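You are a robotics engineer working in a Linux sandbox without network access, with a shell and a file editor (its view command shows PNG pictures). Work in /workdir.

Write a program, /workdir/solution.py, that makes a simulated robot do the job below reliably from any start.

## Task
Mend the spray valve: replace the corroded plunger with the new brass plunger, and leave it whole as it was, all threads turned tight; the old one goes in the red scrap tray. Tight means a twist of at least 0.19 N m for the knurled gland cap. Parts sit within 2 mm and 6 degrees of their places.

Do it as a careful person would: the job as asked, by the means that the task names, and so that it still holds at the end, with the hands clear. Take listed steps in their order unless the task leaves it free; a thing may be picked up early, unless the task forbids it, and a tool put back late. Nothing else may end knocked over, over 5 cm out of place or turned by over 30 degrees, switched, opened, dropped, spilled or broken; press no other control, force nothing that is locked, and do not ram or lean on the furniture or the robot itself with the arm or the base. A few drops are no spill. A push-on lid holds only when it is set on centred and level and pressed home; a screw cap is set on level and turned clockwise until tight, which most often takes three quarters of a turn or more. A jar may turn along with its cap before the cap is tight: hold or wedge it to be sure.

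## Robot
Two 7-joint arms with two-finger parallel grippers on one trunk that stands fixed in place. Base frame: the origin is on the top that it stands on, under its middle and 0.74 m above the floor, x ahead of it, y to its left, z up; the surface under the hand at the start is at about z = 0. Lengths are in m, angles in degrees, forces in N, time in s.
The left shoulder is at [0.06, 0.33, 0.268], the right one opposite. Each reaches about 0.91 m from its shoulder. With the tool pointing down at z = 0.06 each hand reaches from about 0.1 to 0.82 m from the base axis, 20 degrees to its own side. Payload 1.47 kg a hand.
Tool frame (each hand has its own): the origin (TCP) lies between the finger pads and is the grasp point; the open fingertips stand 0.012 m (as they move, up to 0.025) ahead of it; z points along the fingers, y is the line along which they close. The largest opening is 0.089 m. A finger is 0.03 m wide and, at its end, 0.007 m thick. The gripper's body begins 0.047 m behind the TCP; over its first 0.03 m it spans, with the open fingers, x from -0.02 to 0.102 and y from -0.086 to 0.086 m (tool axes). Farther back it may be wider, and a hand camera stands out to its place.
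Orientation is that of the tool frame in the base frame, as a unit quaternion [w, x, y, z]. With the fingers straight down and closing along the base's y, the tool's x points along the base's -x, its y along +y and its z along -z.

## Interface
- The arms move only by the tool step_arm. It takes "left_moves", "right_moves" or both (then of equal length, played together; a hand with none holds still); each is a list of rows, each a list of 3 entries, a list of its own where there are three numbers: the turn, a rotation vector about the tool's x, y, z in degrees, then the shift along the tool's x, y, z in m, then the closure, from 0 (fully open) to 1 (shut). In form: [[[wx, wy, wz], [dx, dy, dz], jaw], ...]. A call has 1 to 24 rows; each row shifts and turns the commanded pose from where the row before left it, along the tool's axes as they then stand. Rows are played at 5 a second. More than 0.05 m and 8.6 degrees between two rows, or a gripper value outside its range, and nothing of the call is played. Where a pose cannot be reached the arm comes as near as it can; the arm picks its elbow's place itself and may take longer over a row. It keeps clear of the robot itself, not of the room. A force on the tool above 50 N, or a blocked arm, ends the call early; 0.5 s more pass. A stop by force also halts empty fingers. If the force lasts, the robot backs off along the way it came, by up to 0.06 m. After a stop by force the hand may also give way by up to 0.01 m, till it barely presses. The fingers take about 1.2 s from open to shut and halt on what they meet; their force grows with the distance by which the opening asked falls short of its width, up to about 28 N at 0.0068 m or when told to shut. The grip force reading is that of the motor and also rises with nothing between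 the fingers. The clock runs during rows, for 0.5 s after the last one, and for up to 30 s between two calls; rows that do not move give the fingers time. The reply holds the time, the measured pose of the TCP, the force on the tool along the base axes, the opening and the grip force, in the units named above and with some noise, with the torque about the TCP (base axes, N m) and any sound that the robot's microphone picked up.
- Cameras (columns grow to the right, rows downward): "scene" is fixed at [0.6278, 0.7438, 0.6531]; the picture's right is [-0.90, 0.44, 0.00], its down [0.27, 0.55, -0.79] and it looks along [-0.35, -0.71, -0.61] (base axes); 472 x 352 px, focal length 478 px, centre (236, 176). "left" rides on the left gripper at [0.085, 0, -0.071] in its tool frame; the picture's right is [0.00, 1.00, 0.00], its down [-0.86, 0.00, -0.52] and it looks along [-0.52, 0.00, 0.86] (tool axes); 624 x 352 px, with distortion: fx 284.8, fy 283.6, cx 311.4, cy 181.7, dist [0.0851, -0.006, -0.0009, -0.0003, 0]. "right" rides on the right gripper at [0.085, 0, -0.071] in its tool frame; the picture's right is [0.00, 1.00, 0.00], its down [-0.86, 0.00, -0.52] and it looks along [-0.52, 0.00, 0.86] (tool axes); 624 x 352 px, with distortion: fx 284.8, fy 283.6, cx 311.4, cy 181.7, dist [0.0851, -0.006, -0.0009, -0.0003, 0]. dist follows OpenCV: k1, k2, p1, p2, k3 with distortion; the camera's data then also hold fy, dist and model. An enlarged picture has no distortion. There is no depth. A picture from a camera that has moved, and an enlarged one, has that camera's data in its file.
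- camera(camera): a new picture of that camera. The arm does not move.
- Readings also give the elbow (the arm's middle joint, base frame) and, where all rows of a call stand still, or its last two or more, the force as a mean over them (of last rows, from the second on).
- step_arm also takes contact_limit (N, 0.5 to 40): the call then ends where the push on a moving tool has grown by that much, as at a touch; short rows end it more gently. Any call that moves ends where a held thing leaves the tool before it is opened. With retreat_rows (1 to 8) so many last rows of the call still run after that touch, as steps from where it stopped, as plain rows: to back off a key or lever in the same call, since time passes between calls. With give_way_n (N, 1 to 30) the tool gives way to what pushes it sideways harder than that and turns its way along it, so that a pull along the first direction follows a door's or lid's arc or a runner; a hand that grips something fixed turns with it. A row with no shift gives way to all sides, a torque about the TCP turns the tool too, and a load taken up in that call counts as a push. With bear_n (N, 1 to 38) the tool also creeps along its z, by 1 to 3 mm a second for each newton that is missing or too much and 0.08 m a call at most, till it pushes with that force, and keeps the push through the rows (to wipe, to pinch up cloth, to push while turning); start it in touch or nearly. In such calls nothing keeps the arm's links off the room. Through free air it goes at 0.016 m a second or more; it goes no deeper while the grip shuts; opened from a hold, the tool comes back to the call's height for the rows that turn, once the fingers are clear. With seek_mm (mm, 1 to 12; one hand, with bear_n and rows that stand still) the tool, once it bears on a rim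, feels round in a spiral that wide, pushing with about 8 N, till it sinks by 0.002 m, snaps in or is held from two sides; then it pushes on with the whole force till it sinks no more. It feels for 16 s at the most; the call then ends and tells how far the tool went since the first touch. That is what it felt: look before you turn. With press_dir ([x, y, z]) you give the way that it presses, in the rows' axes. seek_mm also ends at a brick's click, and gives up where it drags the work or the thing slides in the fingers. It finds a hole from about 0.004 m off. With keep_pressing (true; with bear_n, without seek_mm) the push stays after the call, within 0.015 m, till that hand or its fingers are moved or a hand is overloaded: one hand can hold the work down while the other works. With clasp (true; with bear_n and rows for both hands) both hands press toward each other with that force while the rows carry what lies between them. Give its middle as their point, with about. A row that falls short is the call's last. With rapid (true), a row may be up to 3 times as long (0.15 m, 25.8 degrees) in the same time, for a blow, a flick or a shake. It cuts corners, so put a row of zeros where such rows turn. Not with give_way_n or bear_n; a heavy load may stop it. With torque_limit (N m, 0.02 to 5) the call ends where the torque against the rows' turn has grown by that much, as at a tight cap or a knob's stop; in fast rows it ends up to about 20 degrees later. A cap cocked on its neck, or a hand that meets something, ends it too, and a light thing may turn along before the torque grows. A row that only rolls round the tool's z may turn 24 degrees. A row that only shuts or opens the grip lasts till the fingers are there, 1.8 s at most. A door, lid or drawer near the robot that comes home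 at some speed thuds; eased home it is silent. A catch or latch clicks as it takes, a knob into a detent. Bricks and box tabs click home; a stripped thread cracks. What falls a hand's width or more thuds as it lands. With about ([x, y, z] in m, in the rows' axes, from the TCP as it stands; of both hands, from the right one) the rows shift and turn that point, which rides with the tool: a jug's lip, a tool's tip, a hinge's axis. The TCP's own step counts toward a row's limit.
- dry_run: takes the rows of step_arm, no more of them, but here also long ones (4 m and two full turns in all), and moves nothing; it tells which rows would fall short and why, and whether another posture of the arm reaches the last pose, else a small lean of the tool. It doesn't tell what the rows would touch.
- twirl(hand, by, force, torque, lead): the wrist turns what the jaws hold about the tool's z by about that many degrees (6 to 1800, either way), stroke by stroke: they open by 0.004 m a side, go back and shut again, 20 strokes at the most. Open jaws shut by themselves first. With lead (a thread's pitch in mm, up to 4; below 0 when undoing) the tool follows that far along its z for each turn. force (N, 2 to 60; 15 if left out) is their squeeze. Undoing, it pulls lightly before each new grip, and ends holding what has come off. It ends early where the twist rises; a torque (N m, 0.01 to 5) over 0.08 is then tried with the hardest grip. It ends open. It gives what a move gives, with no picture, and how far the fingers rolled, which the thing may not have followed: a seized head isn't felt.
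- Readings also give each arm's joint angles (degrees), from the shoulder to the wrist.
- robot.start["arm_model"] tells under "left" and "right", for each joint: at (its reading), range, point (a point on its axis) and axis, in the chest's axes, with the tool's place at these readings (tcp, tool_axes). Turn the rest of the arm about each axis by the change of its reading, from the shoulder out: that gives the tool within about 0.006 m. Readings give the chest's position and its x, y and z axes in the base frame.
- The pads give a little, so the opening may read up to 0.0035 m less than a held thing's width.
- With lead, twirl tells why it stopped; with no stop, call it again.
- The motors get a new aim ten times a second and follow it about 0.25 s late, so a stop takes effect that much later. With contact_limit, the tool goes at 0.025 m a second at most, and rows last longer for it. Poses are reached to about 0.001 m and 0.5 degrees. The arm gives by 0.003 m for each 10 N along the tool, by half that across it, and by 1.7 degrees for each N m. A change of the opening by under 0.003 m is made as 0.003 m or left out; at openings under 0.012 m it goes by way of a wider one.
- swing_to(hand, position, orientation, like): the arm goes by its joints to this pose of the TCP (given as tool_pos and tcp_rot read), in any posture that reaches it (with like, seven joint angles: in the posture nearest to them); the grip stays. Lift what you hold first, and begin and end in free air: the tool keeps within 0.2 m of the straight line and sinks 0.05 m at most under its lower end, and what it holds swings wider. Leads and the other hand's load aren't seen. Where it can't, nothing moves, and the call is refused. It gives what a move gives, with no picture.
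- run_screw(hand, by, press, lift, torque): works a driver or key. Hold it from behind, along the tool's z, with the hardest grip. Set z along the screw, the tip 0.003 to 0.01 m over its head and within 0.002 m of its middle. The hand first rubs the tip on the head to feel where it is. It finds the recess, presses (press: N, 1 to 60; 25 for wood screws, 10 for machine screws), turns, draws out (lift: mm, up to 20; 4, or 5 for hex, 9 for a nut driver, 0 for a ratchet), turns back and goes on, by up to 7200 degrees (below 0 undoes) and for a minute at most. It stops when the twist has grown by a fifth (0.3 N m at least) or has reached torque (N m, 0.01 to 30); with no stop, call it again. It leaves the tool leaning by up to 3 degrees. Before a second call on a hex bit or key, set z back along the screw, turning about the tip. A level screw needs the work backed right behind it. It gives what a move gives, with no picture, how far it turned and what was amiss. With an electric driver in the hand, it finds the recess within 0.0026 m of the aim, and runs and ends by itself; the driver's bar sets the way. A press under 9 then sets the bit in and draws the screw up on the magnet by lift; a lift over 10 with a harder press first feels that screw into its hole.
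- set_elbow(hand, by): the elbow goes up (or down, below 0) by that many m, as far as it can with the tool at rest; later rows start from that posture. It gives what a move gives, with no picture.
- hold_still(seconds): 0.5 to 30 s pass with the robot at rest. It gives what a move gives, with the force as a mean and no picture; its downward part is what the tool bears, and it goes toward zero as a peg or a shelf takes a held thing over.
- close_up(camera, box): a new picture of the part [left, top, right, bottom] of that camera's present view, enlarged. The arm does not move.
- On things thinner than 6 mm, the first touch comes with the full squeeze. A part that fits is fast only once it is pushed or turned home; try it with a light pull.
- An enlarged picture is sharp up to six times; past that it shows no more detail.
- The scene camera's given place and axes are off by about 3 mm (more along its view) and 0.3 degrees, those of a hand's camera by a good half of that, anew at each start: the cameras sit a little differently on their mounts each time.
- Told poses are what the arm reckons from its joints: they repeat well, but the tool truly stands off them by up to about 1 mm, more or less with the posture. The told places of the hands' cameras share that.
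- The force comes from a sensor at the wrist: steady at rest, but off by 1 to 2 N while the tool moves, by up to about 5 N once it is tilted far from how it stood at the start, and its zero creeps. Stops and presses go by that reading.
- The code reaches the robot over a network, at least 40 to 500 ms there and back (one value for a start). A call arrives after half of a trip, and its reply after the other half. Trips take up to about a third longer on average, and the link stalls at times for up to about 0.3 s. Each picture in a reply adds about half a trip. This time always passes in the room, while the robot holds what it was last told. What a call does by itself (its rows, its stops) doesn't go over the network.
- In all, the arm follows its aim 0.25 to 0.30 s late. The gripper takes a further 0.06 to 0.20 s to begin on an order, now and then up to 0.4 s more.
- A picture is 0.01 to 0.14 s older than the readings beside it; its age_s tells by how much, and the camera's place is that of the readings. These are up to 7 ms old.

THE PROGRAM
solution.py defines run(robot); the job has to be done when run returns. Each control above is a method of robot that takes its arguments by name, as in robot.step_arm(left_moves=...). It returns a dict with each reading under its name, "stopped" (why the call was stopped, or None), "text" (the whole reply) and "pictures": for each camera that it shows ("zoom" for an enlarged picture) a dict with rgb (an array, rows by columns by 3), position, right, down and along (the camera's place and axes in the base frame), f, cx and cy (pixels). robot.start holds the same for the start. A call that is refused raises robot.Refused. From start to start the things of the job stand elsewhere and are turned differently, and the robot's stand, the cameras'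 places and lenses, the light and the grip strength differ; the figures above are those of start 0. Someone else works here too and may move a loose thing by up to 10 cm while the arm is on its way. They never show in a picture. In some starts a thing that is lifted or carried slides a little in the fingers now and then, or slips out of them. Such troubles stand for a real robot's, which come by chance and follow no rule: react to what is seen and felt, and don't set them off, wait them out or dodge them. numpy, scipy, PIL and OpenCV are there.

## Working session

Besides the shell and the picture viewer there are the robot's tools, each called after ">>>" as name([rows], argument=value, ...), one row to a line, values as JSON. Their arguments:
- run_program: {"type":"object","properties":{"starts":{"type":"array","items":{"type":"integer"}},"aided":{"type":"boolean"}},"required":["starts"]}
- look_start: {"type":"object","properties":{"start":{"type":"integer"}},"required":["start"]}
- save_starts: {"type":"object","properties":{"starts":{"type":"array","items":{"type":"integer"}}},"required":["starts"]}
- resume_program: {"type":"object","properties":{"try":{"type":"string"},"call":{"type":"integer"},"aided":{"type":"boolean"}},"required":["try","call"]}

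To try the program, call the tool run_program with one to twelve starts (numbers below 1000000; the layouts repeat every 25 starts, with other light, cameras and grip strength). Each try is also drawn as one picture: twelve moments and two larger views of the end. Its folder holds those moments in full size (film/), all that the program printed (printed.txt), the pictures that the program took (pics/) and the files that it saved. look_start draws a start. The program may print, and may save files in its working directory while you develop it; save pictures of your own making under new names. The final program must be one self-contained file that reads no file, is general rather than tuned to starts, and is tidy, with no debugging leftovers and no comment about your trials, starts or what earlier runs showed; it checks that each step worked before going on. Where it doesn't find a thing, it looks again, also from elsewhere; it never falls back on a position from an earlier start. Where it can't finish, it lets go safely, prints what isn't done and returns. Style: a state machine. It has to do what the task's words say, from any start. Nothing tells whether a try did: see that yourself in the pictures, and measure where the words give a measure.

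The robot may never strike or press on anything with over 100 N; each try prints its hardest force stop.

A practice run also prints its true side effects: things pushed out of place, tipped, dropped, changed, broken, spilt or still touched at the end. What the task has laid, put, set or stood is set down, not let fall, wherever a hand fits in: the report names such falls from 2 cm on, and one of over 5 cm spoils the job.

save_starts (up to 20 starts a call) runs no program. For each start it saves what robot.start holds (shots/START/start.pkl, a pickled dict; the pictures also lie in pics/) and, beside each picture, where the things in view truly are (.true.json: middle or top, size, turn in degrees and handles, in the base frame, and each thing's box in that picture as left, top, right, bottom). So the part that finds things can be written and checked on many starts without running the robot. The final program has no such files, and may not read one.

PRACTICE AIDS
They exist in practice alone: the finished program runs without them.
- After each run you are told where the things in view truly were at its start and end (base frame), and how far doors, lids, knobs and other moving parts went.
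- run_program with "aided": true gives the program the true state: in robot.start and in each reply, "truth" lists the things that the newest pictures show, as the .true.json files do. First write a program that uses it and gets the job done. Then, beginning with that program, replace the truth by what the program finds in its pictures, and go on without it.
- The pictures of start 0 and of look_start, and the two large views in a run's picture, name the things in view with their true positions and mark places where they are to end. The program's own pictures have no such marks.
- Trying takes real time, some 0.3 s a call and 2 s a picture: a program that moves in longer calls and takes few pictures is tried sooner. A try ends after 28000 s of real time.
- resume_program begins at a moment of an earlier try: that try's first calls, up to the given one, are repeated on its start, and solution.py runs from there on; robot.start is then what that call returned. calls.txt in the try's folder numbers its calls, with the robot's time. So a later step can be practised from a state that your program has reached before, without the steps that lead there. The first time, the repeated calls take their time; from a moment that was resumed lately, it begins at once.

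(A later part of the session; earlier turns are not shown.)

>>> run_program(starts=[50,53,56,59], aided=true)

```text
start 50: the program ran to its end; ended at 49 s after 25 calls; force stops 0; side effects: none; picture: runs/020_start50/film.png
truly, at the start (base frame, m): clamped spray head middle [0.351, 0.125, 0.041], turned -143.0 degrees; new brass plunger middle [0.554, 0.271, 0.035], turned -125.0 degrees; blue push cap middle [0.391, 0.155, 0.129], turned -143.0 degrees; knurled gland cap middle [0.391, 0.155, 0.094], turned -143.0 degrees; valve scrap top [0.17, -0.028, 0.004], turned -135.0 degrees; spray valve leaflet middle [0.572, 0.012, 0.133], turned -136.0 degrees; red scrap tray middle [0.17, -0.028, 0.007], turned -135.0 degrees; yellow parts tray middle [0.524, 0.341, 0.007], turned -125.0 degrees; insulating tape middle [0.248, -0.346, 0.01], turned -135.0 degrees
truly, at the end (base frame, m): clamped spray head middle [0.351, 0.125, 0.041], turned -143.0 degrees; new brass plunger middle [0.554, 0.271, 0.035], turned -125.0 degrees; blue push cap middle [0.391, 0.155, 0.129], turned -143.0 degrees; knurled gland cap middle [0.391, 0.155, 0.094], turned -143.0 degrees; valve scrap top [0.17, -0.028, 0.004], turned -135.0 degrees; yellow parts tray middle [0.524, 0.341, 0.007], turned -125.0 degrees; spray valve leaflet middle [0.572, 0.012, 0.133], turned -136.0 degrees; torch middle [0.863, 0.255, 0.022], turned -115.0 degrees
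tins.print(s.n, name[:5], side[0], len(rows), {a: b for a, b in k.items() if not isinstance(b, list) and a != 'hand'} or '', 't%.1f/%.0f' % (r['clock'], _time.time() - _T0), r[side + '_tool_pos'], 'F', r[side + '_force'], 'T', r[side + '_torque'][2], 'op', r[side + '_opening'], r[side + '_gripper_force'], 'J', [round(j) for j in r[side + '_joint angles']], 'STOP' if r['stopped'] else '', ' '.join(ex)[:200], file=_LOG)
                                                                                                                                                     ~^^^^^^^^^
KeyError: 'clock'

start 53: the program ran to its end; ended at 42 s after 25 calls; force stops 0; side effects: none; picture: runs/020_start53/film.png
truly, at the start (base frame, m): clamped spray head middle [0.329, 0.121, 0.041], turned -175.0 degrees; new brass plunger middle [0.476, 0.306, 0.035], turned -140.0 degrees; blue push cap middle [0.379, 0.125, 0.129], turned -175.0 degrees; knurled gland cap middle [0.379, 0.125, 0.094], turned -175.0 degrees; valve scrap top [0.17, -0.028, 0.004], turned -135.0 degrees; spray valve leaflet middle [0.592, 0.031, 0.133], turned -135.0 degrees; yellow parts tray middle [0.465, 0.381, 0.007], turned -140.0 degrees
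truly, at the end (base frame, m): clamped spray head middle [0.329, 0.121, 0.041], turned -175.0 degrees; new brass plunger middle [0.476, 0.306, 0.035], turned -140.0 degrees; blue push cap middle [0.379, 0.125, 0.129], turned -175.0 degrees; knurled gland cap middle [0.379, 0.125, 0.094], turned -175.0 degrees; valve scrap top [0.17, -0.028, 0.004], turned -135.0 degrees; yellow parts tray middle [0.465, 0.381, 0.007], turned -140.0 degrees; spray valve leaflet middle [0.592, 0.031, 0.133], turned -135.0 degrees
tins.print(s.n, name[:5], side[0], len(rows), {a: b for a, b in k.items() if not isinstance(b, list) and a != 'hand'} or '', 't%.1f/%.0f' % (r['clock'], _time.time() - _T0), r[side + '_tool_pos'], 'F', r[side + '_force'], 'T', r[side + '_torque'][2], 'op', r[side + '_opening'], r[side + '_gripper_force'], 'J', [round(j) for j in r[side + '_joint angles']], 'STOP' if r['stopped'] else '', ' '.join(ex)[:200], file=_LOG)
                                                                                                                                                     ~^^^^^^^^^
KeyError: 'clock'

start 56: the program ran to its end; ended at 57 s after 31 calls; force stops 0; side effects: none; picture: runs/020_start56/film.png
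truly, at the start (base frame, m): clamped spray head middle [0.332, 0.115, 0.041], turned -124.0 degrees; new brass plunger middle [0.52, 0.307, 0.035], turned -115.0 degrees; blue push cap middle [0.361, 0.157, 0.129], turned -124.0 degrees; knurled gland cap middle [0.361, 0.157, 0.094], turned -124.0 degrees; spray valve leaflet middle [0.53, -0.004, 0.133], turned -138.0 degrees; yellow parts tray middle [0.477, 0.37, 0.007], turned -115.0 degrees
truly, at the end (base frame, m): clamped spray head middle [0.332, 0.115, 0.041], turned -124.0 degrees; new brass plunger middle [0.52, 0.307, 0.035], turned -115.0 degrees; blue push cap middle [0.361, 0.157, 0.129], turned -124.0 degrees; knurled gland cap middle [0.361, 0.157, 0.094], turned -124.0 degrees; yellow parts tray middle [0.477, 0.37, 0.007], turned -115.0 degrees; spray valve leaflet middle [0.53, -0.004, 0.133], turned -138.0 degrees
tins.print(s.n, name[:5], side[0], len(rows), {a: b for a, b in k.items() if not isinstance(b, list) and a != 'hand'} or '', 't%.1f/%.0f' % (r['clock'], _time.time() - _T0), r[side + '_tool_pos'], 'F', r[side + '_force'], 'T', r[side + '_torque'][2], 'op', r[side + '_opening'], r[side + '_gripper_force'], 'J', [round(j) for j in r[side + '_joint angles']], 'STOP' if r['stopped'] else '', ' '.join(ex)[:200], file=_LOG)
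                                                                                                                                                     ~^^^^^^^^^
KeyError: 'clock'

start 59: the program ran to its end; ended at 46 s after 25 calls; force stops 0; side effects: none; picture: runs/020_start59/film.png
truly, at the start (base frame, m): clamped spray head middle [0.311, 0.134, 0.041], turned -121.0 degrees; new brass plunger middle [0.516, 0.304, 0.035], turned -119.0 degrees; blue push cap middle [0.337, 0.177, 0.129], turned -121.0 degrees; knurled gland cap middle [0.337, 0.177, 0.094], turned -121.0 degrees; valve scrap top [0.17, -0.028, 0.004], turned -135.0 degrees; spray valve leaflet middle [0.558, 0.067, 0.133], turned -130.0 degrees; yellow parts tray middle [0.479, 0.371, 0.007], turned -119.0 degrees
truly, at the end (base frame, m): clamped spray head middle [0.311, 0.134, 0.041], turned -121.0 degrees; new brass plunger middle [0.516, 0.304, 0.035], turned -119.0 degrees; blue push cap middle [0.337, 0.177, 0.129], turned -121.0 degrees; knurled gland cap middle [0.337, 0.177, 0.094], turned -121.0 degrees; valve scrap top [0.17, -0.028, 0.004], turned -135.0 degrees; yellow parts tray middle [0.479, 0.371, 0.007], turned -119.0 degrees; spray valve leaflet middle [0.558, 0.067, 0.133], turned -130.0 degrees
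tins.print(s.n, name[:5], side[0], len(rows), {a: b for a, b in k.items() if not isinstance(b, list) and a != 'hand'} or '', 't%.1f/%.0f' % (r['clock'], _time.time() - _T0), r[side + '_tool_pos'], 'F', r[side + '_force'], 'T', r[side + '_torque'][2], 'op', r[side + '_opening'], r[side + '_gripper_force'], 'J', [round(j) for j in r[side + '_joint angles']], 'STOP' if r['stopped'] else '', ' '.join(ex)[:200], file=_LOG)
                                                                                                                                                     ~^^^^^^^^^
KeyError: 'clock'
```

```bash
cd /workdir && cat mk.sh && cat dev/wrap.py && cat dev/inject.py && wc -l src/*.py
```

```text
#!/bin/bash
cd /workdir; cat src/[a-z]_*.py dev/wrap.py "$@" > solution.py; python3 -m pyflakes solution.py 2>/dev/null | head; python3 -c "import ast;ast.parse(open('solution.py').read())"; wc -l solution.py


# ================= development wrapper (not part of the final program)
import builtins, time as _time, traceback
np.set_printoptions(precision=4, suppress=True, linewidth=220)
_LOG = open('log.txt', 'w')
_T0 = _time.time()
def note(*a):
    builtins.print('  #', *[round(x, 4) if isinstance(x, float) else x for x in a], file=_LOG, flush=True)
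def print(*a):
    builtins.print('!!', *a, file=_LOG, flush=True); builtins.print(*[str(x)[:160] for x in a]) if 'mended' in a[0] or 'Not done' in a[0] else None
class _Spy:
    def __init__(s, robot):
        s._r = robot; s.start = robot.start; s.Refused = robot.Refused; s.n = 0; s.last = {}; s.side = 'left'
        s._truth(robot.start)
    def _truth(s, r):
        for t in r.get('truth', []):
            if 'centre' not in t: continue
            v = (t['centre'], t['tilt'], t['yaw'])
            o = s.last.get(t['name'])
            if o is None or o[0] != v[0] or o[1] != v[1] or abs(wrap(o[2] - v[2])) > 3:
                builtins.print('      T', t['name'], *v, file=_LOG)
                s.last[t['name']] = v
    def __getattr__(s, name):
        f = getattr(s._r, name)
        def call(**k):
            s.n += 1
            if name in ('camera', 'close_up'): _PICS[0] += 1
            try: r = f(**k)
            except s.Refused as e:
                builtins.print(s.n, name, 'REFUSED', e, file=_LOG, flush=True); raise
            side = k.get('hand') or ('left' if 'left_moves' in k else 'right' if 'right_moves' in k else None)
            if side:
                rows = k.get(side + '_moves', [])
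                ex = [l for l in r['text'].split('\n') if not l.startswith(('left_', 'right_', 'chest', 'clock')) and 'joints allow' not in l]
                builtins.print(s.n, name[:5], side[0], len(rows), {a: b for a, b in k.items() if not isinstance(b, list) and a != 'hand'} or '', 't%.1f/%.0f' % (r['clock'], _time.time() - _T0), r[side + '_tool_pos'], 'F', r[side + '_force'], 'T', r[side + '_torque'][2], 'op', r[side + '_opening'], r[side + '_gripper_force'], 'J', [round(j) for j in r[side + '_joint angles']], 'STOP' if r['stopped'] else '', ' '.join(ex)[:200], file=_LOG)
            else:
                builtins.print(s.n, name, k.get('camera', '') if name != 'dry_run' else r['text'][:150], file=_LOG)
            s._truth(r); _LOG.flush()
            return r
        return call
def _trace(name):
    f = getattr(Job, name)
    def g(self, *a, **k):
        builtins.print('==', name, self.held.name if self.held else '', len(self.stack), file=_LOG); return f(self, *a, **k)
    g.__name__ = name; setattr(Job, name, g)
for _n in 'survey sight_valve take_off unscrew lift_off set_down pick_up put_on tighten let_go recover inspect give_up search'.split():
    if hasattr(Job, _n): _trace(_n)
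_PICS = [-1]; _REC = []
_view_init = View.__init__
def _vi(self, picture, gains=1.0, tcp=None, mount=None):
    _view_init(self, picture, gains, tcp, mount); self.dev = (_PICS[0], gains, mount)
View.__init__ = _vi
def _record(name):
    f = globals()[name]
    def g(views, *a, **k):
        import sys, pickle
        t0 = _time.process_time(); p = f(views, *a, **k)
        fr = sys._getframe(1); job = fr.f_locals.get('self'); part = fr.f_locals.get('part')
        if name != 'fit': builtins.print('  # cpu', name, round(_time.process_time() - t0, 1), file=_LOG)
        if isinstance(job, Job):
            desc = lambda vs: [dict(pic=v.dev[0], gains=v.dev[1], eye=v.eye) for v in vs]
            _REC.append(dict(name=name, fn=fr.f_code.co_name, views=desc(views), part=part and part.name, stack=[q.name for q in job.stack], held=job.held and job.held.name,
                args=(desc(a[0]),) + a[1:] if name == 'find_spots' else a[1] if name == 'find_part' else None,
                found=(p.foot, p.axis, p.score) if isinstance(p, Pose) else p if name == 'find_spots' else None, valve=job.valve, truth=dict(job.robot.last)))
            pickle.dump(_REC, open('fits.pkl', 'wb'))
        return p
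    globals()[name] = g
for _n in ('fit', 'find_part', 'find_spots', 'find_leaflet'): _record(_n)
_run = run
def run(robot):
    try: _run(_Spy(robot))
    except Exception:
        builtins.print(traceback.format_exc(), file=_LOG, flush=True); builtins.print(traceback.format_exc()[-600:])

# ================= practice only: lets held parts fall at random, to exercise the recovery
_INJ = dict(job=None, rng=None, hold=None, left=None, count=0)
_P_DROP, _MAX_DROPS, _ONLY = 0.3, 3, None
_job_init = Job.__init__
def _ji(self, robot):
    _job_init(self, robot); _INJ['job'] = self
    _INJ['rng'] = np.random.default_rng(int(robot.start['pictures']['scene']['rgb'].astype(np.int64).sum()))
    _INJ['seen'] = set()
Job.__init__ = _ji
def _step(s, **k):
    raw = _Spy.__getattr__(s, 'step_arm'); job = _INJ['job']; rng = _INJ['rng']
    if not job or not job.held or job.held in job.stack: return raw(**k)
    if job.hold is not _INJ['hold']:
        _INJ['hold'] = job.hold
        key = (job.held.name, job.held is job.wanted() and job.held is not OLD and OLD in job.loose)
        fresh = key not in _INJ['seen']; _INJ['seen'].add(key)
        p = _P_DROP if _ONLY is None or job.held.name in _ONLY else 0
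        _INJ['left'] = rng.uniform(0.03, 0.42) if fresh and rng.random() < p and _INJ['count'] < _MAX_DROPS else None
    name = job.hand.side + '_moves'; rows = k[name]
    if _INJ['left'] is None or len(k) > 1: return raw(**k)
    for i, row in enumerate(rows):
        _INJ['left'] -= np.linalg.norm(row[1])
        if _INJ['left'] < 0:
            _INJ['left'] = None; _INJ['count'] += 1
            jaw = 1 - (job.held.width + 0.01) / FULL_OPENING
            i = max(0, i - 1)
            raw(**{name: rows[:i] + [[a, b, jaw] for a, b, _ in rows[i:i + 4]]})
            r = dict(raw(**{name: [[[0, 0, 0], [0, 0, 0], rows[0][2]]]}))
            builtins.print('!! INJECT', job.held.name, r[job.hand.side + '_tool_pos'], file=_LOG)
            r['stopped'] = 'the held thing left the tool'
            return r
    return raw(**k)
_Spy.step_arm = _step
  133 src/a_head.py
  138 src/b_view.py
  259 src/c_things.py
  269 src/d_hand.py
  600 src/e_job.py
 1399 total
```

```bash
cd /workdir && cat src/a_head.py src/b_view.py
```

```text
"""Mends the spray valve: strips it, scraps the corroded plunger and rebuilds it round the new one.

Lengths are in metres and angles in degrees, unless a name or a comment says otherwise.
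"""
import functools
import itertools
from contextlib import suppress
from dataclasses import dataclass

import cv2
import numpy as np
from scipy import ndimage
from scipy.spatial import KDTree
from scipy.spatial.transform import Rotation

MM = 0.001
EAST, NORTH, UP = np.eye(3)


# ---------------------------------------------------------------- geometry

def unit(vector):
    return vector / np.linalg.norm(vector, axis=-1, keepdims=True)


def at_height(point, z):
    return np.array([point[0], point[1], z])


def apart(a, b):
    """Distance on the level between two points, or two arrays of points."""
    return np.linalg.norm(np.asarray(a)[..., :2] - np.asarray(b)[..., :2], axis=-1)


def bearing(vector):
    return np.degrees(np.arctan2(vector[1], vector[0]))


def heading(angle):
    angle = np.radians(angle)
    return np.stack([np.cos(angle), np.sin(angle), np.zeros_like(angle)], axis=-1)


def wrap(angle):
    return (angle + 180) % 360 - 180


def turn(axis, angle):
    return Rotation.from_rotvec(np.asarray(axis) * angle, degrees=True).as_matrix()


def angle_between(a, b):
    return np.degrees(np.arccos(np.clip(unit(a) @ unit(b), -1, 1)))


def frame_along(axis):
    """Some rotation whose z is the given axis."""
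    return Rotation.align_vectors([axis], [UP])[0].as_matrix()


def grid(*ranges):
    """All combinations of the values in the ranges, as an array with one more dimension."""
    return np.stack(np.meshgrid(*ranges, indexing="ij"), axis=-1)


def polygon(corners, count):
    """Points and tangents along the sides of a closed polygon, so many to a side."""
    ends = np.roll(corners, -1, axis=0)
    points = np.linspace(corners, ends, count, endpoint=False, axis=1)
    return points.reshape(-1, 3), np.repeat(unit(ends - corners), count, axis=0)


def peaks(scores, count, size=3):
    """Indices of the highest local maxima of an array, best first."""
    found = np.argwhere(scores == ndimage.maximum_filter(scores, size=size))
    return [tuple(index) for index in found[np.argsort(-scores[tuple(found.T)])][:count]]


class Shape:
    """A solid of revolution, from its half section: (radius, height, shows as an edge) in mm."""

    CELL = 0.1 * MM

    def __init__(self, *sections):
        self.sections = [np.array(section, float) * [MM, MM, 1] for section in sections]
        self.corners = np.vstack(self.sections)[:, :2]
        self.radius, self.height = self.corners.max(axis=0)
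        self.solid = np.zeros((int(self.height / self.CELL) + 3, int(self.radius / self.CELL) + 3), np.uint8)
        for section in self.sections:
            cv2.fillPoly(self.solid, [np.round(section[:, :2] / self.CELL).astype(np.int32)], 1)
        self.solid[0] = 0
        self.solid = cv2.erode(self.solid, np.ones((5, 5), np.uint8))

    def on(self, other, height):
        """This shape standing at a height above the foot of another, as one shape."""
        raised = [section + [0, height, 0] for section in self.sections]
        return Shape(*[section / [MM, MM, 1] for section in other.sections + raised])

    def contains(self, points):
        rows = (points[..., 2] / self.CELL).astype(int).clip(0, self.solid.shape[0] - 1)
        columns = (np.hypot(points[..., 0], points[..., 1]) / self.CELL).astype(int)
        return self.solid[rows, columns.clip(0, self.solid.shape[1] - 1)] > 0

    def outline(self, eye, spacing=MM):
        """Points and tangents of the edges that are seen from the eye, all in the shape's frame."""
        distance, side = np.hypot(eye[0], eye[1]), bearing(eye)
        points, tangents = [], []
        for section in self.sections:
            slopes = np.roll(section[:, :2], -1, axis=0) - section[:, :2]
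            normals = unit(slopes)[:, ::-1] * [1, -1]
            for i, (radius, z, sharp) in enumerate(section):
                if radius == 0:
                    continue
                angles = np.linspace(-180, 180, int(2 * np.pi * radius / spacing), endpoint=False)
                outward = distance * np.cos(np.radians(angles)) - radius
                before, after = (n[0] * outward + n[1] * (eye[2] - z) > 0 for n in normals[[i - 1, i]])
                angles = side + angles[before | after if sharp else before ^ after]
                points.append(radius * heading(angles) + z * UP)
                tangents.append(heading(angles + 90))
                limb = (radius * normals[i, 0] - normals[i, 1] * (eye[2] - z), distance * normals[i, 0])
                if abs(limb[0]) < abs(limb[1]):
                    count = int(np.linalg.norm(slopes[i]) / spacing)
                    for sign in (-1, 1):
                        out = heading(side + sign * np.degrees(np.arccos(limb[0] / limb[1])))
                        along = slopes[i, 0] * out + slopes[i, 1] * UP
                        points.append(radius * out + z * UP + np.outer((np.arange(count) + 0.5) / max(count, 1), along))
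                        tangents.append(np.tile(unit(along), (count, 1)))
        points, tangents = np.vstack(points), np.vstack(tangents)
        rays = points[:, None] + unit(eye - points)[:, None] * np.arange(0.5 * MM, 0.08, 0.7 * MM)[:, None]
        seen = ~self.contains(rays).any(axis=1)
        return points[seen], tangents[seen]


# ---------------------------------------------------------------- pictures

class View:
    """A picture together with the place and the lens of its camera."""

    def __init__(self, picture, gains=1.0, tcp=None, mount=None):
        """A hand's camera is placed by the TCP and by its mount, which is its way from there in its own axes."""
        self.rgb = (picture["rgb"] * gains).astype(np.float32)
        self.axes = np.array([picture[key] for key in ("right", "down", "along")], float)
        self.eye = np.array(picture["position"], float) if tcp is None else tcp + mount @ self.axes
        self.focal = np.array([picture["f"], picture.get("fy", picture["f"])])
        self.centre = np.array([picture["cx"], picture["cy"]]) - 0.5
        self.distortion = picture.get("dist", (0, 0))[:2]
        self.size = np.array(self.rgb.shape[1::-1])
        self.tensors = {}

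    def project(self, points):
        local = (points - self.eye) @ self.axes.T
        plane = local[..., :2] / np.maximum(local[..., 2:], MM)
        square = np.minimum((plane ** 2).sum(axis=-1, keepdims=True), 4)
        stretch = 1 + square * (self.distortion[0] + square * self.distortion[1])
        return plane * stretch * self.focal + self.centre

    def covers(self, points):
        pixels = self.project(points)
        return ((pixels >= 1) & (pixels <= self.size - 2)).all(axis=-1)

    def sample(self, image, points):
        """The image's values at the places of the points; zero outside it."""
        pixels = self.project(points).astype(np.float32).reshape(-1, points.shape[-2], 2)
        values = np.concatenate([cv2.remap(image, pixels[i:i + 30000], None, cv2.INTER_LINEAR)
                                 for i in range(0, len(pixels), 30000)])
        return values.reshape(points.shape[:-1] + image.shape[2:])

    def gradient_tensor(self, blur):
        blur = round(max(blur, 0.9), 1)
        if blur not in self.tensors:
            smooth = cv2.GaussianBlur(np.log(self.rgb + 15), (0, 0), blur) * blur
            gx, gy = np.gradient(smooth, axis=1), np.gradient(smooth, axis=0)
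            self.tensors[blur] = np.dstack([(gx * gx).sum(2), (gx * gy).sum(2), (gy * gy).sum(2)])
        return self.tensors[blur]

    def edge_strength(self, blur):
        tensor = self.gradient_tensor(blur)
        return np.sqrt(tensor[..., 0] + tensor[..., 2])

    def edge_match(self, points, tangents, moves, blur):
        """How well the picture's edges follow an outline (0 to 1), for each displacement of its points."""
        along = unit(self.project(points + 0.1 * MM * tangents) - self.project(points))
        scale = self.focal[0] / max(np.mean((points - self.eye) @ self.axes[2]), 0.05)
        xx, xy, yy = np.moveaxis(self.sample(self.gradient_tensor(blur * scale), points + moves), -1, 0)
        lengthwise = xx * along[:, 0] ** 2 + 2 * xy * along[:, 0] * along[:, 1] + yy * along[:, 1] ** 2
        across, lengthwise = np.sqrt(np.abs(xx + yy - lengthwise)), np.sqrt(np.abs(lengthwise))
        return ((across - lengthwise) / (across + 0.06)).mean(axis=-1)


@dataclass
class Pose:
    """Where a shape is: the middle of its foot, its axis, and how well a picture bears that out."""
    foot: np.ndarray
    axis: np.ndarray = None
    score: float = 0.0

    def __post_init__(self):
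        self.axis = UP if self.axis is None else self.axis

    def at(self, height):
        return self.foot + height * self.axis

    def along(self, shape):
        """Some points along the shape's axis."""
        return self.at(shape.height * np.linspace(0.1, 0.9, 5)[:, None])

    def flipped(self, shape):
        return Pose(self.at(shape.height), -self.axis, self.score)

    @property
    def upright(self):
        return bool(self.axis[2] > 0.995)


def underside(shape, axis):
    """How far a shape with this axis reaches down from its foot."""
    return -(shape.corners @ [-np.hypot(axis[0], axis[1]), axis[2]]).min()


def resting(shape, place, axis=UP):
    """The pose in which a shape rests on the floor with its middle over a place."""
    return Pose(at_height(place - axis * shape.height / 2, place[2] + underside(shape, axis)), axis)


def seen_outline(view, shape, pose, spacing=MM):
    frame = frame_along(pose.axis)
    points, tangents = shape.outline((view.eye - pose.foot) @ frame, spacing)
    return pose.foot + points @ frame.T, tangents @ frame.T


def match(views, shape, pose, blur):
    return np.mean([view.edge_match(*seen_outline(view, shape, pose), np.zeros(3), blur) for view in views])


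def search_step(views, shape, pose, shifts, swivels, counts, step, keep):
    """The best poses on a grid round a pose; a swivel's step moves the shape's ends by about one step."""
    middle, arm = pose.at(shape.height / 2), max(shape.height / 2, shape.radius)
    amounts = grid(*[step * np.arange(-count, count + 1) for count in counts])
    scores = 0
    for view in views:
        points, tangents = seen_outline(view, shape, pose, max(MM, 1.5 * step))
        fields = [np.broadcast_to(shift, points.shape) for shift in shifts]
        fields += [np.cross(swivel, points - middle) / arm for swivel in swivels]
        scores += view.edge_match(points, tangents, np.tensordot(amounts, fields, 1), 0.6 * step) / len(views)
    found = []
    for index in peaks(scores, keep):
        shift = amounts[index][:len(shifts)] @ np.reshape(shifts, (-1, 3))
        swivel = amounts[index][len(shifts):] @ np.reshape(swivels, (-1, 3)) / arm
        axis = Rotation.from_rotvec(swivel).apply(pose.axis)
        found.append(Pose(middle + shift - axis * shape.height / 2, axis, float(scores[index])))
    return found


def fit(views, shape, guess, span, shifts=(EAST, NORTH), step=0.8 * MM, keep=4):
    """The pose within a span of the guess at which a shape's outline best follows the pictures' edges."""
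    counts = np.broadcast_to(np.ceil(np.divide(span, step)).astype(int), len(shifts))
    poses = search_step(views, shape, guess, shifts, (), counts, step, keep)
    while step > 0.11 * MM:
        step /= 2
        poses = [search_step(views, shape, pose, shifts, (), [2] * len(shifts), step, 1)[0] for pose in poses]
        poses = sorted(poses, key=lambda pose: -pose.score)[:max(1, len(poses) - 1)]
    return poses[0]


def fit_freely(views, shape, pose):
    """Like fit, for a shape that may also be higher, lower or differently tilted than guessed."""
    for step in MM * np.array([1.6, 1.6, 0.8, 0.8, 0.8, 0.4, 0.4, 0.2, 0.2]):
        pose = search_step(views, shape, pose, np.eye(3), frame_along(pose.axis).T[:2], [1] * 5, step, 1)[0]
    return pose
```

```bash
cd /workdir && cat src/c_things.py
```

```text
# ---------------------------------------------------------------- the things of the job

@dataclass(frozen=True, eq=False)
class Part:
    name: str
    shape: Shape
    width: float            # where the fingers take it
    grip: float             # height of the TCP over its foot
    seat: float             # height of its foot on the valve
    colour: str = ""
    reversible: bool = False
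    play: float = 0.002     # how far above its seat it may seem to be

    def ways_up(self, pose):
        """A pose of the part, and the same reversed if its two ends are alike."""
        return [pose, pose.flipped(self.shape)] if self.reversible else [pose]


PLUNGER = Shape([(0, 0, 0), (8, 0, 1), (8, 10, 1), (3.75, 10, 0), (3.75, 61, 0), (2.75, 62, 1), (0, 62, 0)])
OLD = Part("corroded plunger", PLUNGER, 0.0075, 0.054, 0.070, "green")
NEW = Part("new brass plunger", PLUNGER, 0.0075, 0.054, 0.070, "brass")
SPRING = Part("return spring", Shape([(5.2, 0.5, 0), (6.8, 0.5, 1), (6.8, 21.3, 1), (5.2, 21.3, 1)]),
              0.014, 0.032, 0.080, reversible=True, play=0.004)
BUSH = Part("gland bush", Shape([(4.2, 1, 0), (5.2, 0, 1), (9.5, 0, 1), (9.5, 9, 1), (5.2, 9, 1), (4.2, 8, 0)]),
            0.019, 0.0275, 0.102, reversible=True)
GLAND = Part("knurled gland cap",
             Shape([(13.5, 0, 1), (16.2, 0, 1), (16.2, 17, 0), (17.5, 17, 0), (17.5, 42.5, 1), (16.2, 43.7, 1),
                    (4.3, 43.7, 1), (4.3, 41, 0), (13.5, 41, 0)]),
             0.036, 0.046, 0.072)
CAP = Part("blue push cap",
           Shape([(0, 12, 0), (4, 12, 0), (4, 1.2, 1), (5.2, 0, 1), (11, 0, 1), (11, 14, 0), (10.2, 15.5, 0),
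                  (7.8, 16.8, 0), (4, 17.7, 0), (0, 18, 0)]),
           0.022, 0.0275, 0.120, "blue")
NECK = Shape([(0, 50, 0), (17, 50, 0), (17, 69.6, 1), (15.5, 71.5, 1), (12.8, 71.5, 0), (12.8, 81.3, 1),
              (12, 82, 0), (9.2, 82, 1), (8.2, 81, 1), (8.2, 70, 0), (0, 70, 0)])

WORN = (OLD, SPRING, BUSH, GLAND, CAP)
MENDED = (NEW, SPRING, BUSH, GLAND, CAP)

THREAD_PITCH = 1.5 * MM
THREAD_LENGTH = 6.5 * MM
TRAY_FLOOR, TRAY_RIM = 0.004, 0.014
TRAY_SIZES = {"yellow": (0.20, 0.23), "red": (0.13, 0.16)}
PLATE_SIZE, PLATE_TOP = (0.23, 0.104), 0.012
PLATE_SHIFT = 0.05      # of its middle from the valve, towards the handle
LEAFLET_SIZE, LEAFLET_TOP = (0.193, 0.42), 0.265
WORK_AREA = ((-0.05, 0.80), (-0.70, 0.70))


@functools.cache
def stack_shape(parts, perch=0.0):
    """The valve's neck with these parts on it, the topmost perched that high above its seat."""
    return parts[-1].shape.on(stack_shape(parts[:-1]), parts[-1].seat + perch) if parts else NECK


@dataclass
class Rectangle:
    """The footprint of a tray, of the spray head's plate or of the leaflet."""
    centre: np.ndarray
    yaw: float
    size: tuple
    score: float = 0.0

    @property
    def axes(self):
        return heading(self.yaw + np.array([0, 90]))

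    @property
    def corners(self):
        return self.points(np.array([(-1, -1), (1, -1), (1, 1), (-1, 1)]) * self.size / 2)

    def points(self, local):
        return self.centre + local @ self.axes

    def margin(self, points):
        """How far points lie inside the rim."""
        return (np.divide(self.size, 2) - np.abs((points - self.centre) @ self.axes.T)).min(axis=-1)

    def rim(self):
        return polygon(self.corners, 24)[0]


def head_posts(plate):
    """The spray head's plate, handle and spout as posts (x, y, radius, top)."""
    posts = [(*point[:2], 0.001, PLATE_TOP) for point in plate.rim()]
    for along in np.arange(-0.11, 0.14, 0.01):
        radius, top = (0.02, 0.08) if along > -PLATE_SHIFT else (0.006, 0.065)
        posts.append((*plate.points(np.array([along, 0]))[:2], radius, top))
    return posts


def leaflet_posts(leaflet):
    shares = grid(np.linspace(-1, 1, 11), np.linspace(-1, 1, 15)).reshape(-1, 2)
    tops = LEAFLET_TOP * np.minimum(1.2 - np.abs(shares[:, 0]), 1)
    return [(*point[:2], 0.01, top) for point, top in zip(leaflet.points(shares * leaflet.size / 2), tops)]


# ---------------------------------------------------------------- finding things

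def white_balance(pictures):
    """Channel gains that make the prevailing near-grey of a camera's pictures grey."""
    pixels = np.vstack([picture["rgb"][::3, ::3].reshape(-1, 3) for picture in pictures]).astype(float)
    pixels = np.log(pixels[(pixels.min(axis=1) > 45) & (pixels.max(axis=1) < 245)])
    tints = pixels - pixels.mean(axis=1, keepdims=True)
    tint = np.zeros(3)
    for tolerance in (0.35, 0.2, 0.12):
        near = tints[np.linalg.norm(tints - tint, axis=1) < tolerance]
        tint = np.median(near, axis=0) if len(near) else tint
    return np.exp(-tint)


def colour_mask(view, colour):
    """How surely each pixel has the named colour, from 0 to 1."""
    red, green, blue = np.moveaxis(np.log(cv2.GaussianBlur(view.rgb, (0, 0), 0.7) + 8), -1, 0)
    warm, sunny = red - green, green - blue
    margin = {
        "blue": lambda: np.minimum(-sunny - 0.30, blue - red - 0.45),
        "yellow": lambda: np.minimum(sunny - 0.45, np.minimum(0.42 - warm, warm + 0.1)),
        "red": lambda: np.minimum(warm - 0.5, warm - 1.5 * sunny - 0.35),
        "green": lambda: np.minimum(-warm - 0.10, sunny + 0.05),
        "brass": lambda: np.minimum(warm - 0.22, sunny - 0.35),
    }[colour]()
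    return np.clip(0.5 + margin / 0.12, 0, 1).astype(np.float32)


def floor_grid(area, cell, z):
    return grid(*[np.arange(low, high, cell) for low, high in area], [z])[:, :, 0]


def area_round(point, reach):
    return [(middle - reach, middle + reach) for middle in point[:2]]


def kernel_offsets(reach, cell):
    steps = cell * np.arange(-int(reach / cell), int(reach / cell) + 1)
    return grid(steps, steps, [0])[:, :, 0]


def mean_over(image, kernel):
    return cv2.filter2D(image, -1, kernel / kernel.sum(), borderType=cv2.BORDER_CONSTANT)


def find_tray(views, colour, cell=3 * MM):
    """The place where a tray's rectangle best covers its colour in the views."""
    size = TRAY_SIZES[colour]
    masks = [colour_mask(view, colour) for view in views]

    def coloured_on(floor):
        return np.max([view.sample(mask, floor) for view, mask in zip(views, masks)], axis=0)

    floor = floor_grid(WORK_AREA, 0.01, 0.011)
    densest = floor[peaks(ndimage.gaussian_filter(coloured_on(floor), 4), 1)[0]]
    floor = floor_grid(area_round(densest, 0.24), cell, 0.011)
    coloured = coloured_on(floor)
    seen = np.max([view.sample((view.rgb.max(axis=2) > 70).astype(np.float32), floor) for view in views], axis=0)
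    evidence = coloured - 0.3 * seen * (1 - coloured)
    offsets = kernel_offsets(np.hypot(*size) / 2 + 0.02, cell)
    best = Rectangle(np.zeros(3), 0.0, size)
    for yaw in np.arange(0.0, 180, 2):
        margin = Rectangle(np.zeros(3), yaw, size).margin(offsets)
        scores = mean_over(evidence, margin > 0) - mean_over(coloured, (margin <= 0) & (margin > -0.018))
        index = np.unravel_index(scores.argmax(), scores.shape)
        if scores[index] > best.score:
            best = Rectangle(at_height(floor[index], TRAY_FLOOR), yaw, size, float(scores[index]))
    return best


def find_valve(views, capped, area=WORK_AREA, cell=2 * MM):
    """The likeliest place of the valve's axis, by the blue ring round its base and by the blue cap."""
    floor = floor_grid(area, cell, 0.0)
    radii = apart(kernel_offsets(0.07, cell), np.zeros(2))
    total = np.zeros(floor.shape[:2])
    for view in views:
        blue = colour_mask(view, "blue")
        wide = cv2.dilate(blue, np.ones((3, 3), np.uint8))
        score = mean_over(view.sample(wide, floor + 0.024 * UP), np.abs(radii - 0.036) < 0.002)
        score -= mean_over(view.sample(blue, floor + 0.024 * UP), (radii < 0.02) | (np.abs(radii - 0.06) < 0.004))
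        if capped:
            score += np.minimum(score, 0.5 * mean_over(view.sample(wide, floor + 0.131 * UP), radii < 0.008))
        total += np.maximum(score, 0)
    index = np.unravel_index(total.argmax(), total.shape)
    return Pose(floor[index], score=float(total[index]))


def find_plate(views, valve):
    """The plate under the valve, by its edges."""
    plates = [Rectangle(at_height(valve, PLATE_TOP) + PLATE_SHIFT * heading(yaw), yaw, PLATE_SIZE)
              for yaw in np.arange(360.0)]
    return max(plates, key=lambda plate: sum(view.edge_match(*polygon(plate.corners, 20), 0, 1.5 * MM)
                                             for view in views))


def find_leaflet(views, valve):
    """The leaflet that stands behind the valve like a tent, by the edges of its near face."""
    offsets = grid(np.arange(0.15, 0.42, 0.008), np.arange(-0.15, 0.15, 0.008)).reshape(-1, 2)
    best = Rectangle(valve, 0.0, LEAFLET_SIZE, -1.0)
    for yaw in bearing(valve) + np.arange(-90, 90, 3):
        leaflet = Rectangle(valve, yaw, LEAFLET_SIZE)
        foot = leaflet.corners[[0, 3]]
        ridge = foot[::-1] + LEAFLET_SIZE[0] / 2 * heading(yaw) + LEAFLET_TOP * UP
        moves = offsets @ leaflet.axes
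        points, tangents = polygon(np.vstack([foot, ridge]) + moves.mean(axis=0), 15)
        scores = sum(view.edge_match(points, tangents, (moves - moves.mean(axis=0))[:, None], 3 * MM) for view in views)
        if scores.max() > best.score:
            best = Rectangle(valve + moves[scores.argmax()], yaw, LEAFLET_SIZE, float(scores.max()))
    return best


def find_spots(views, earlier_views, colour, known, near, cell=2 * MM):
    """Places near a point where the views show edges that the earlier ones don't; the likeliest first.

    Only edges in the colour count, if one is named, and none within the known balls (x, y, z, radius).
    """
    floor = floor_grid(area_round(near, 0.45), cell, 0.008)
    evidence = np.zeros(floor.shape[:2])
    for view, earlier in itertools.zip_longest(views, earlier_views):
        weight = cv2.dilate(colour_mask(view, colour), None) if colour else np.ones(view.rgb.shape[:2], np.float32)
        for *centre, radius in known:
            depth = max((centre - view.eye) @ view.axes[2], 0.05)
            cv2.circle(weight, view.project(np.array(centre)).astype(int), int(radius * view.focal[0] / depth), 0, -1)
        edges = view.sample(view.edge_strength(0.9), floor)
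        if earlier:
            edges -= 1.3 * earlier.sample(cv2.dilate(earlier.edge_strength(0.9), None), floor)
        evidence += view.sample(weight, floor) * np.clip(edges - 0.01, 0, 0.1)
    evidence = ndimage.gaussian_filter(evidence, 0.006 / cell) / (1 + apart(floor, near) / 0.2)
    note("spots", [(*floor[i][:2].round(3).tolist(), round(float(evidence[i]), 3)) for i in peaks(evidence, 5, size=21)])
    return [floor[index] for index in peaks(evidence, 11, size=21)]


def find_part(views, part, spot):
    """The likeliest pose of a part that lies anyhow near a spot."""
    shape, step = part.shape, max(2.4 * MM, part.shape.radius / 5)
    axes = [turn(UP, yaw) @ turn(NORTH, tilt) @ UP for tilt in range(0, 91 if part.reversible else 181, 15)
            for yaw in np.linspace(0, 360, 1 + int(35 * np.sin(np.radians(tilt))), endpoint=False)]
    counts = (int(0.025 / step), int(0.025 / step), 1)
    poses = [search_step(views, shape, resting(shape, at_height(spot, 0.005), axis), (EAST, NORTH, 0.005 / step * UP),
                         (), counts, step, 1)[0] for axis in axes]
    kept = []
    for pose in sorted(poses, key=lambda pose: -pose.score):
        if len(kept) < 5 and all(apart(pose.foot, other.foot) > 0.01 or pose.axis @ other.axis < 0.9 for other in kept):
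            kept.append(pose)
    best = max((fit_freely(views, shape, pose) for pose in kept), key=lambda pose: pose.score)
    tints = [view.sample(colour_mask(view, part.colour), best.along(shape)) for view in views if part.colour]
    note("tint", np.mean(tints) if tints else "")
    if tints and np.mean(tints) < 0.25:
        return Pose(spot)
    if part.reversible:
        return best if best.axis[2] > 0 else best.flipped(shape)
    return max(best, fit_freely(views, shape, best.flipped(shape)), key=lambda pose: pose.score)


def bare_reach(view, places):
    """How far round each place a view shows nothing but smooth floor."""
    smooth = (view.edge_strength(1.2) < 0.05) & (view.rgb.max(axis=2) > 70)
    floor = floor_grid(area_round(places.mean(axis=0), 0.16), 2 * MM, TRAY_FLOOR)
    rough = ndimage.binary_opening(view.sample(smooth.astype(np.float32), floor) < 0.5, np.ones((2, 2)))
    return KDTree(floor[rough]).query(places)[0]
```

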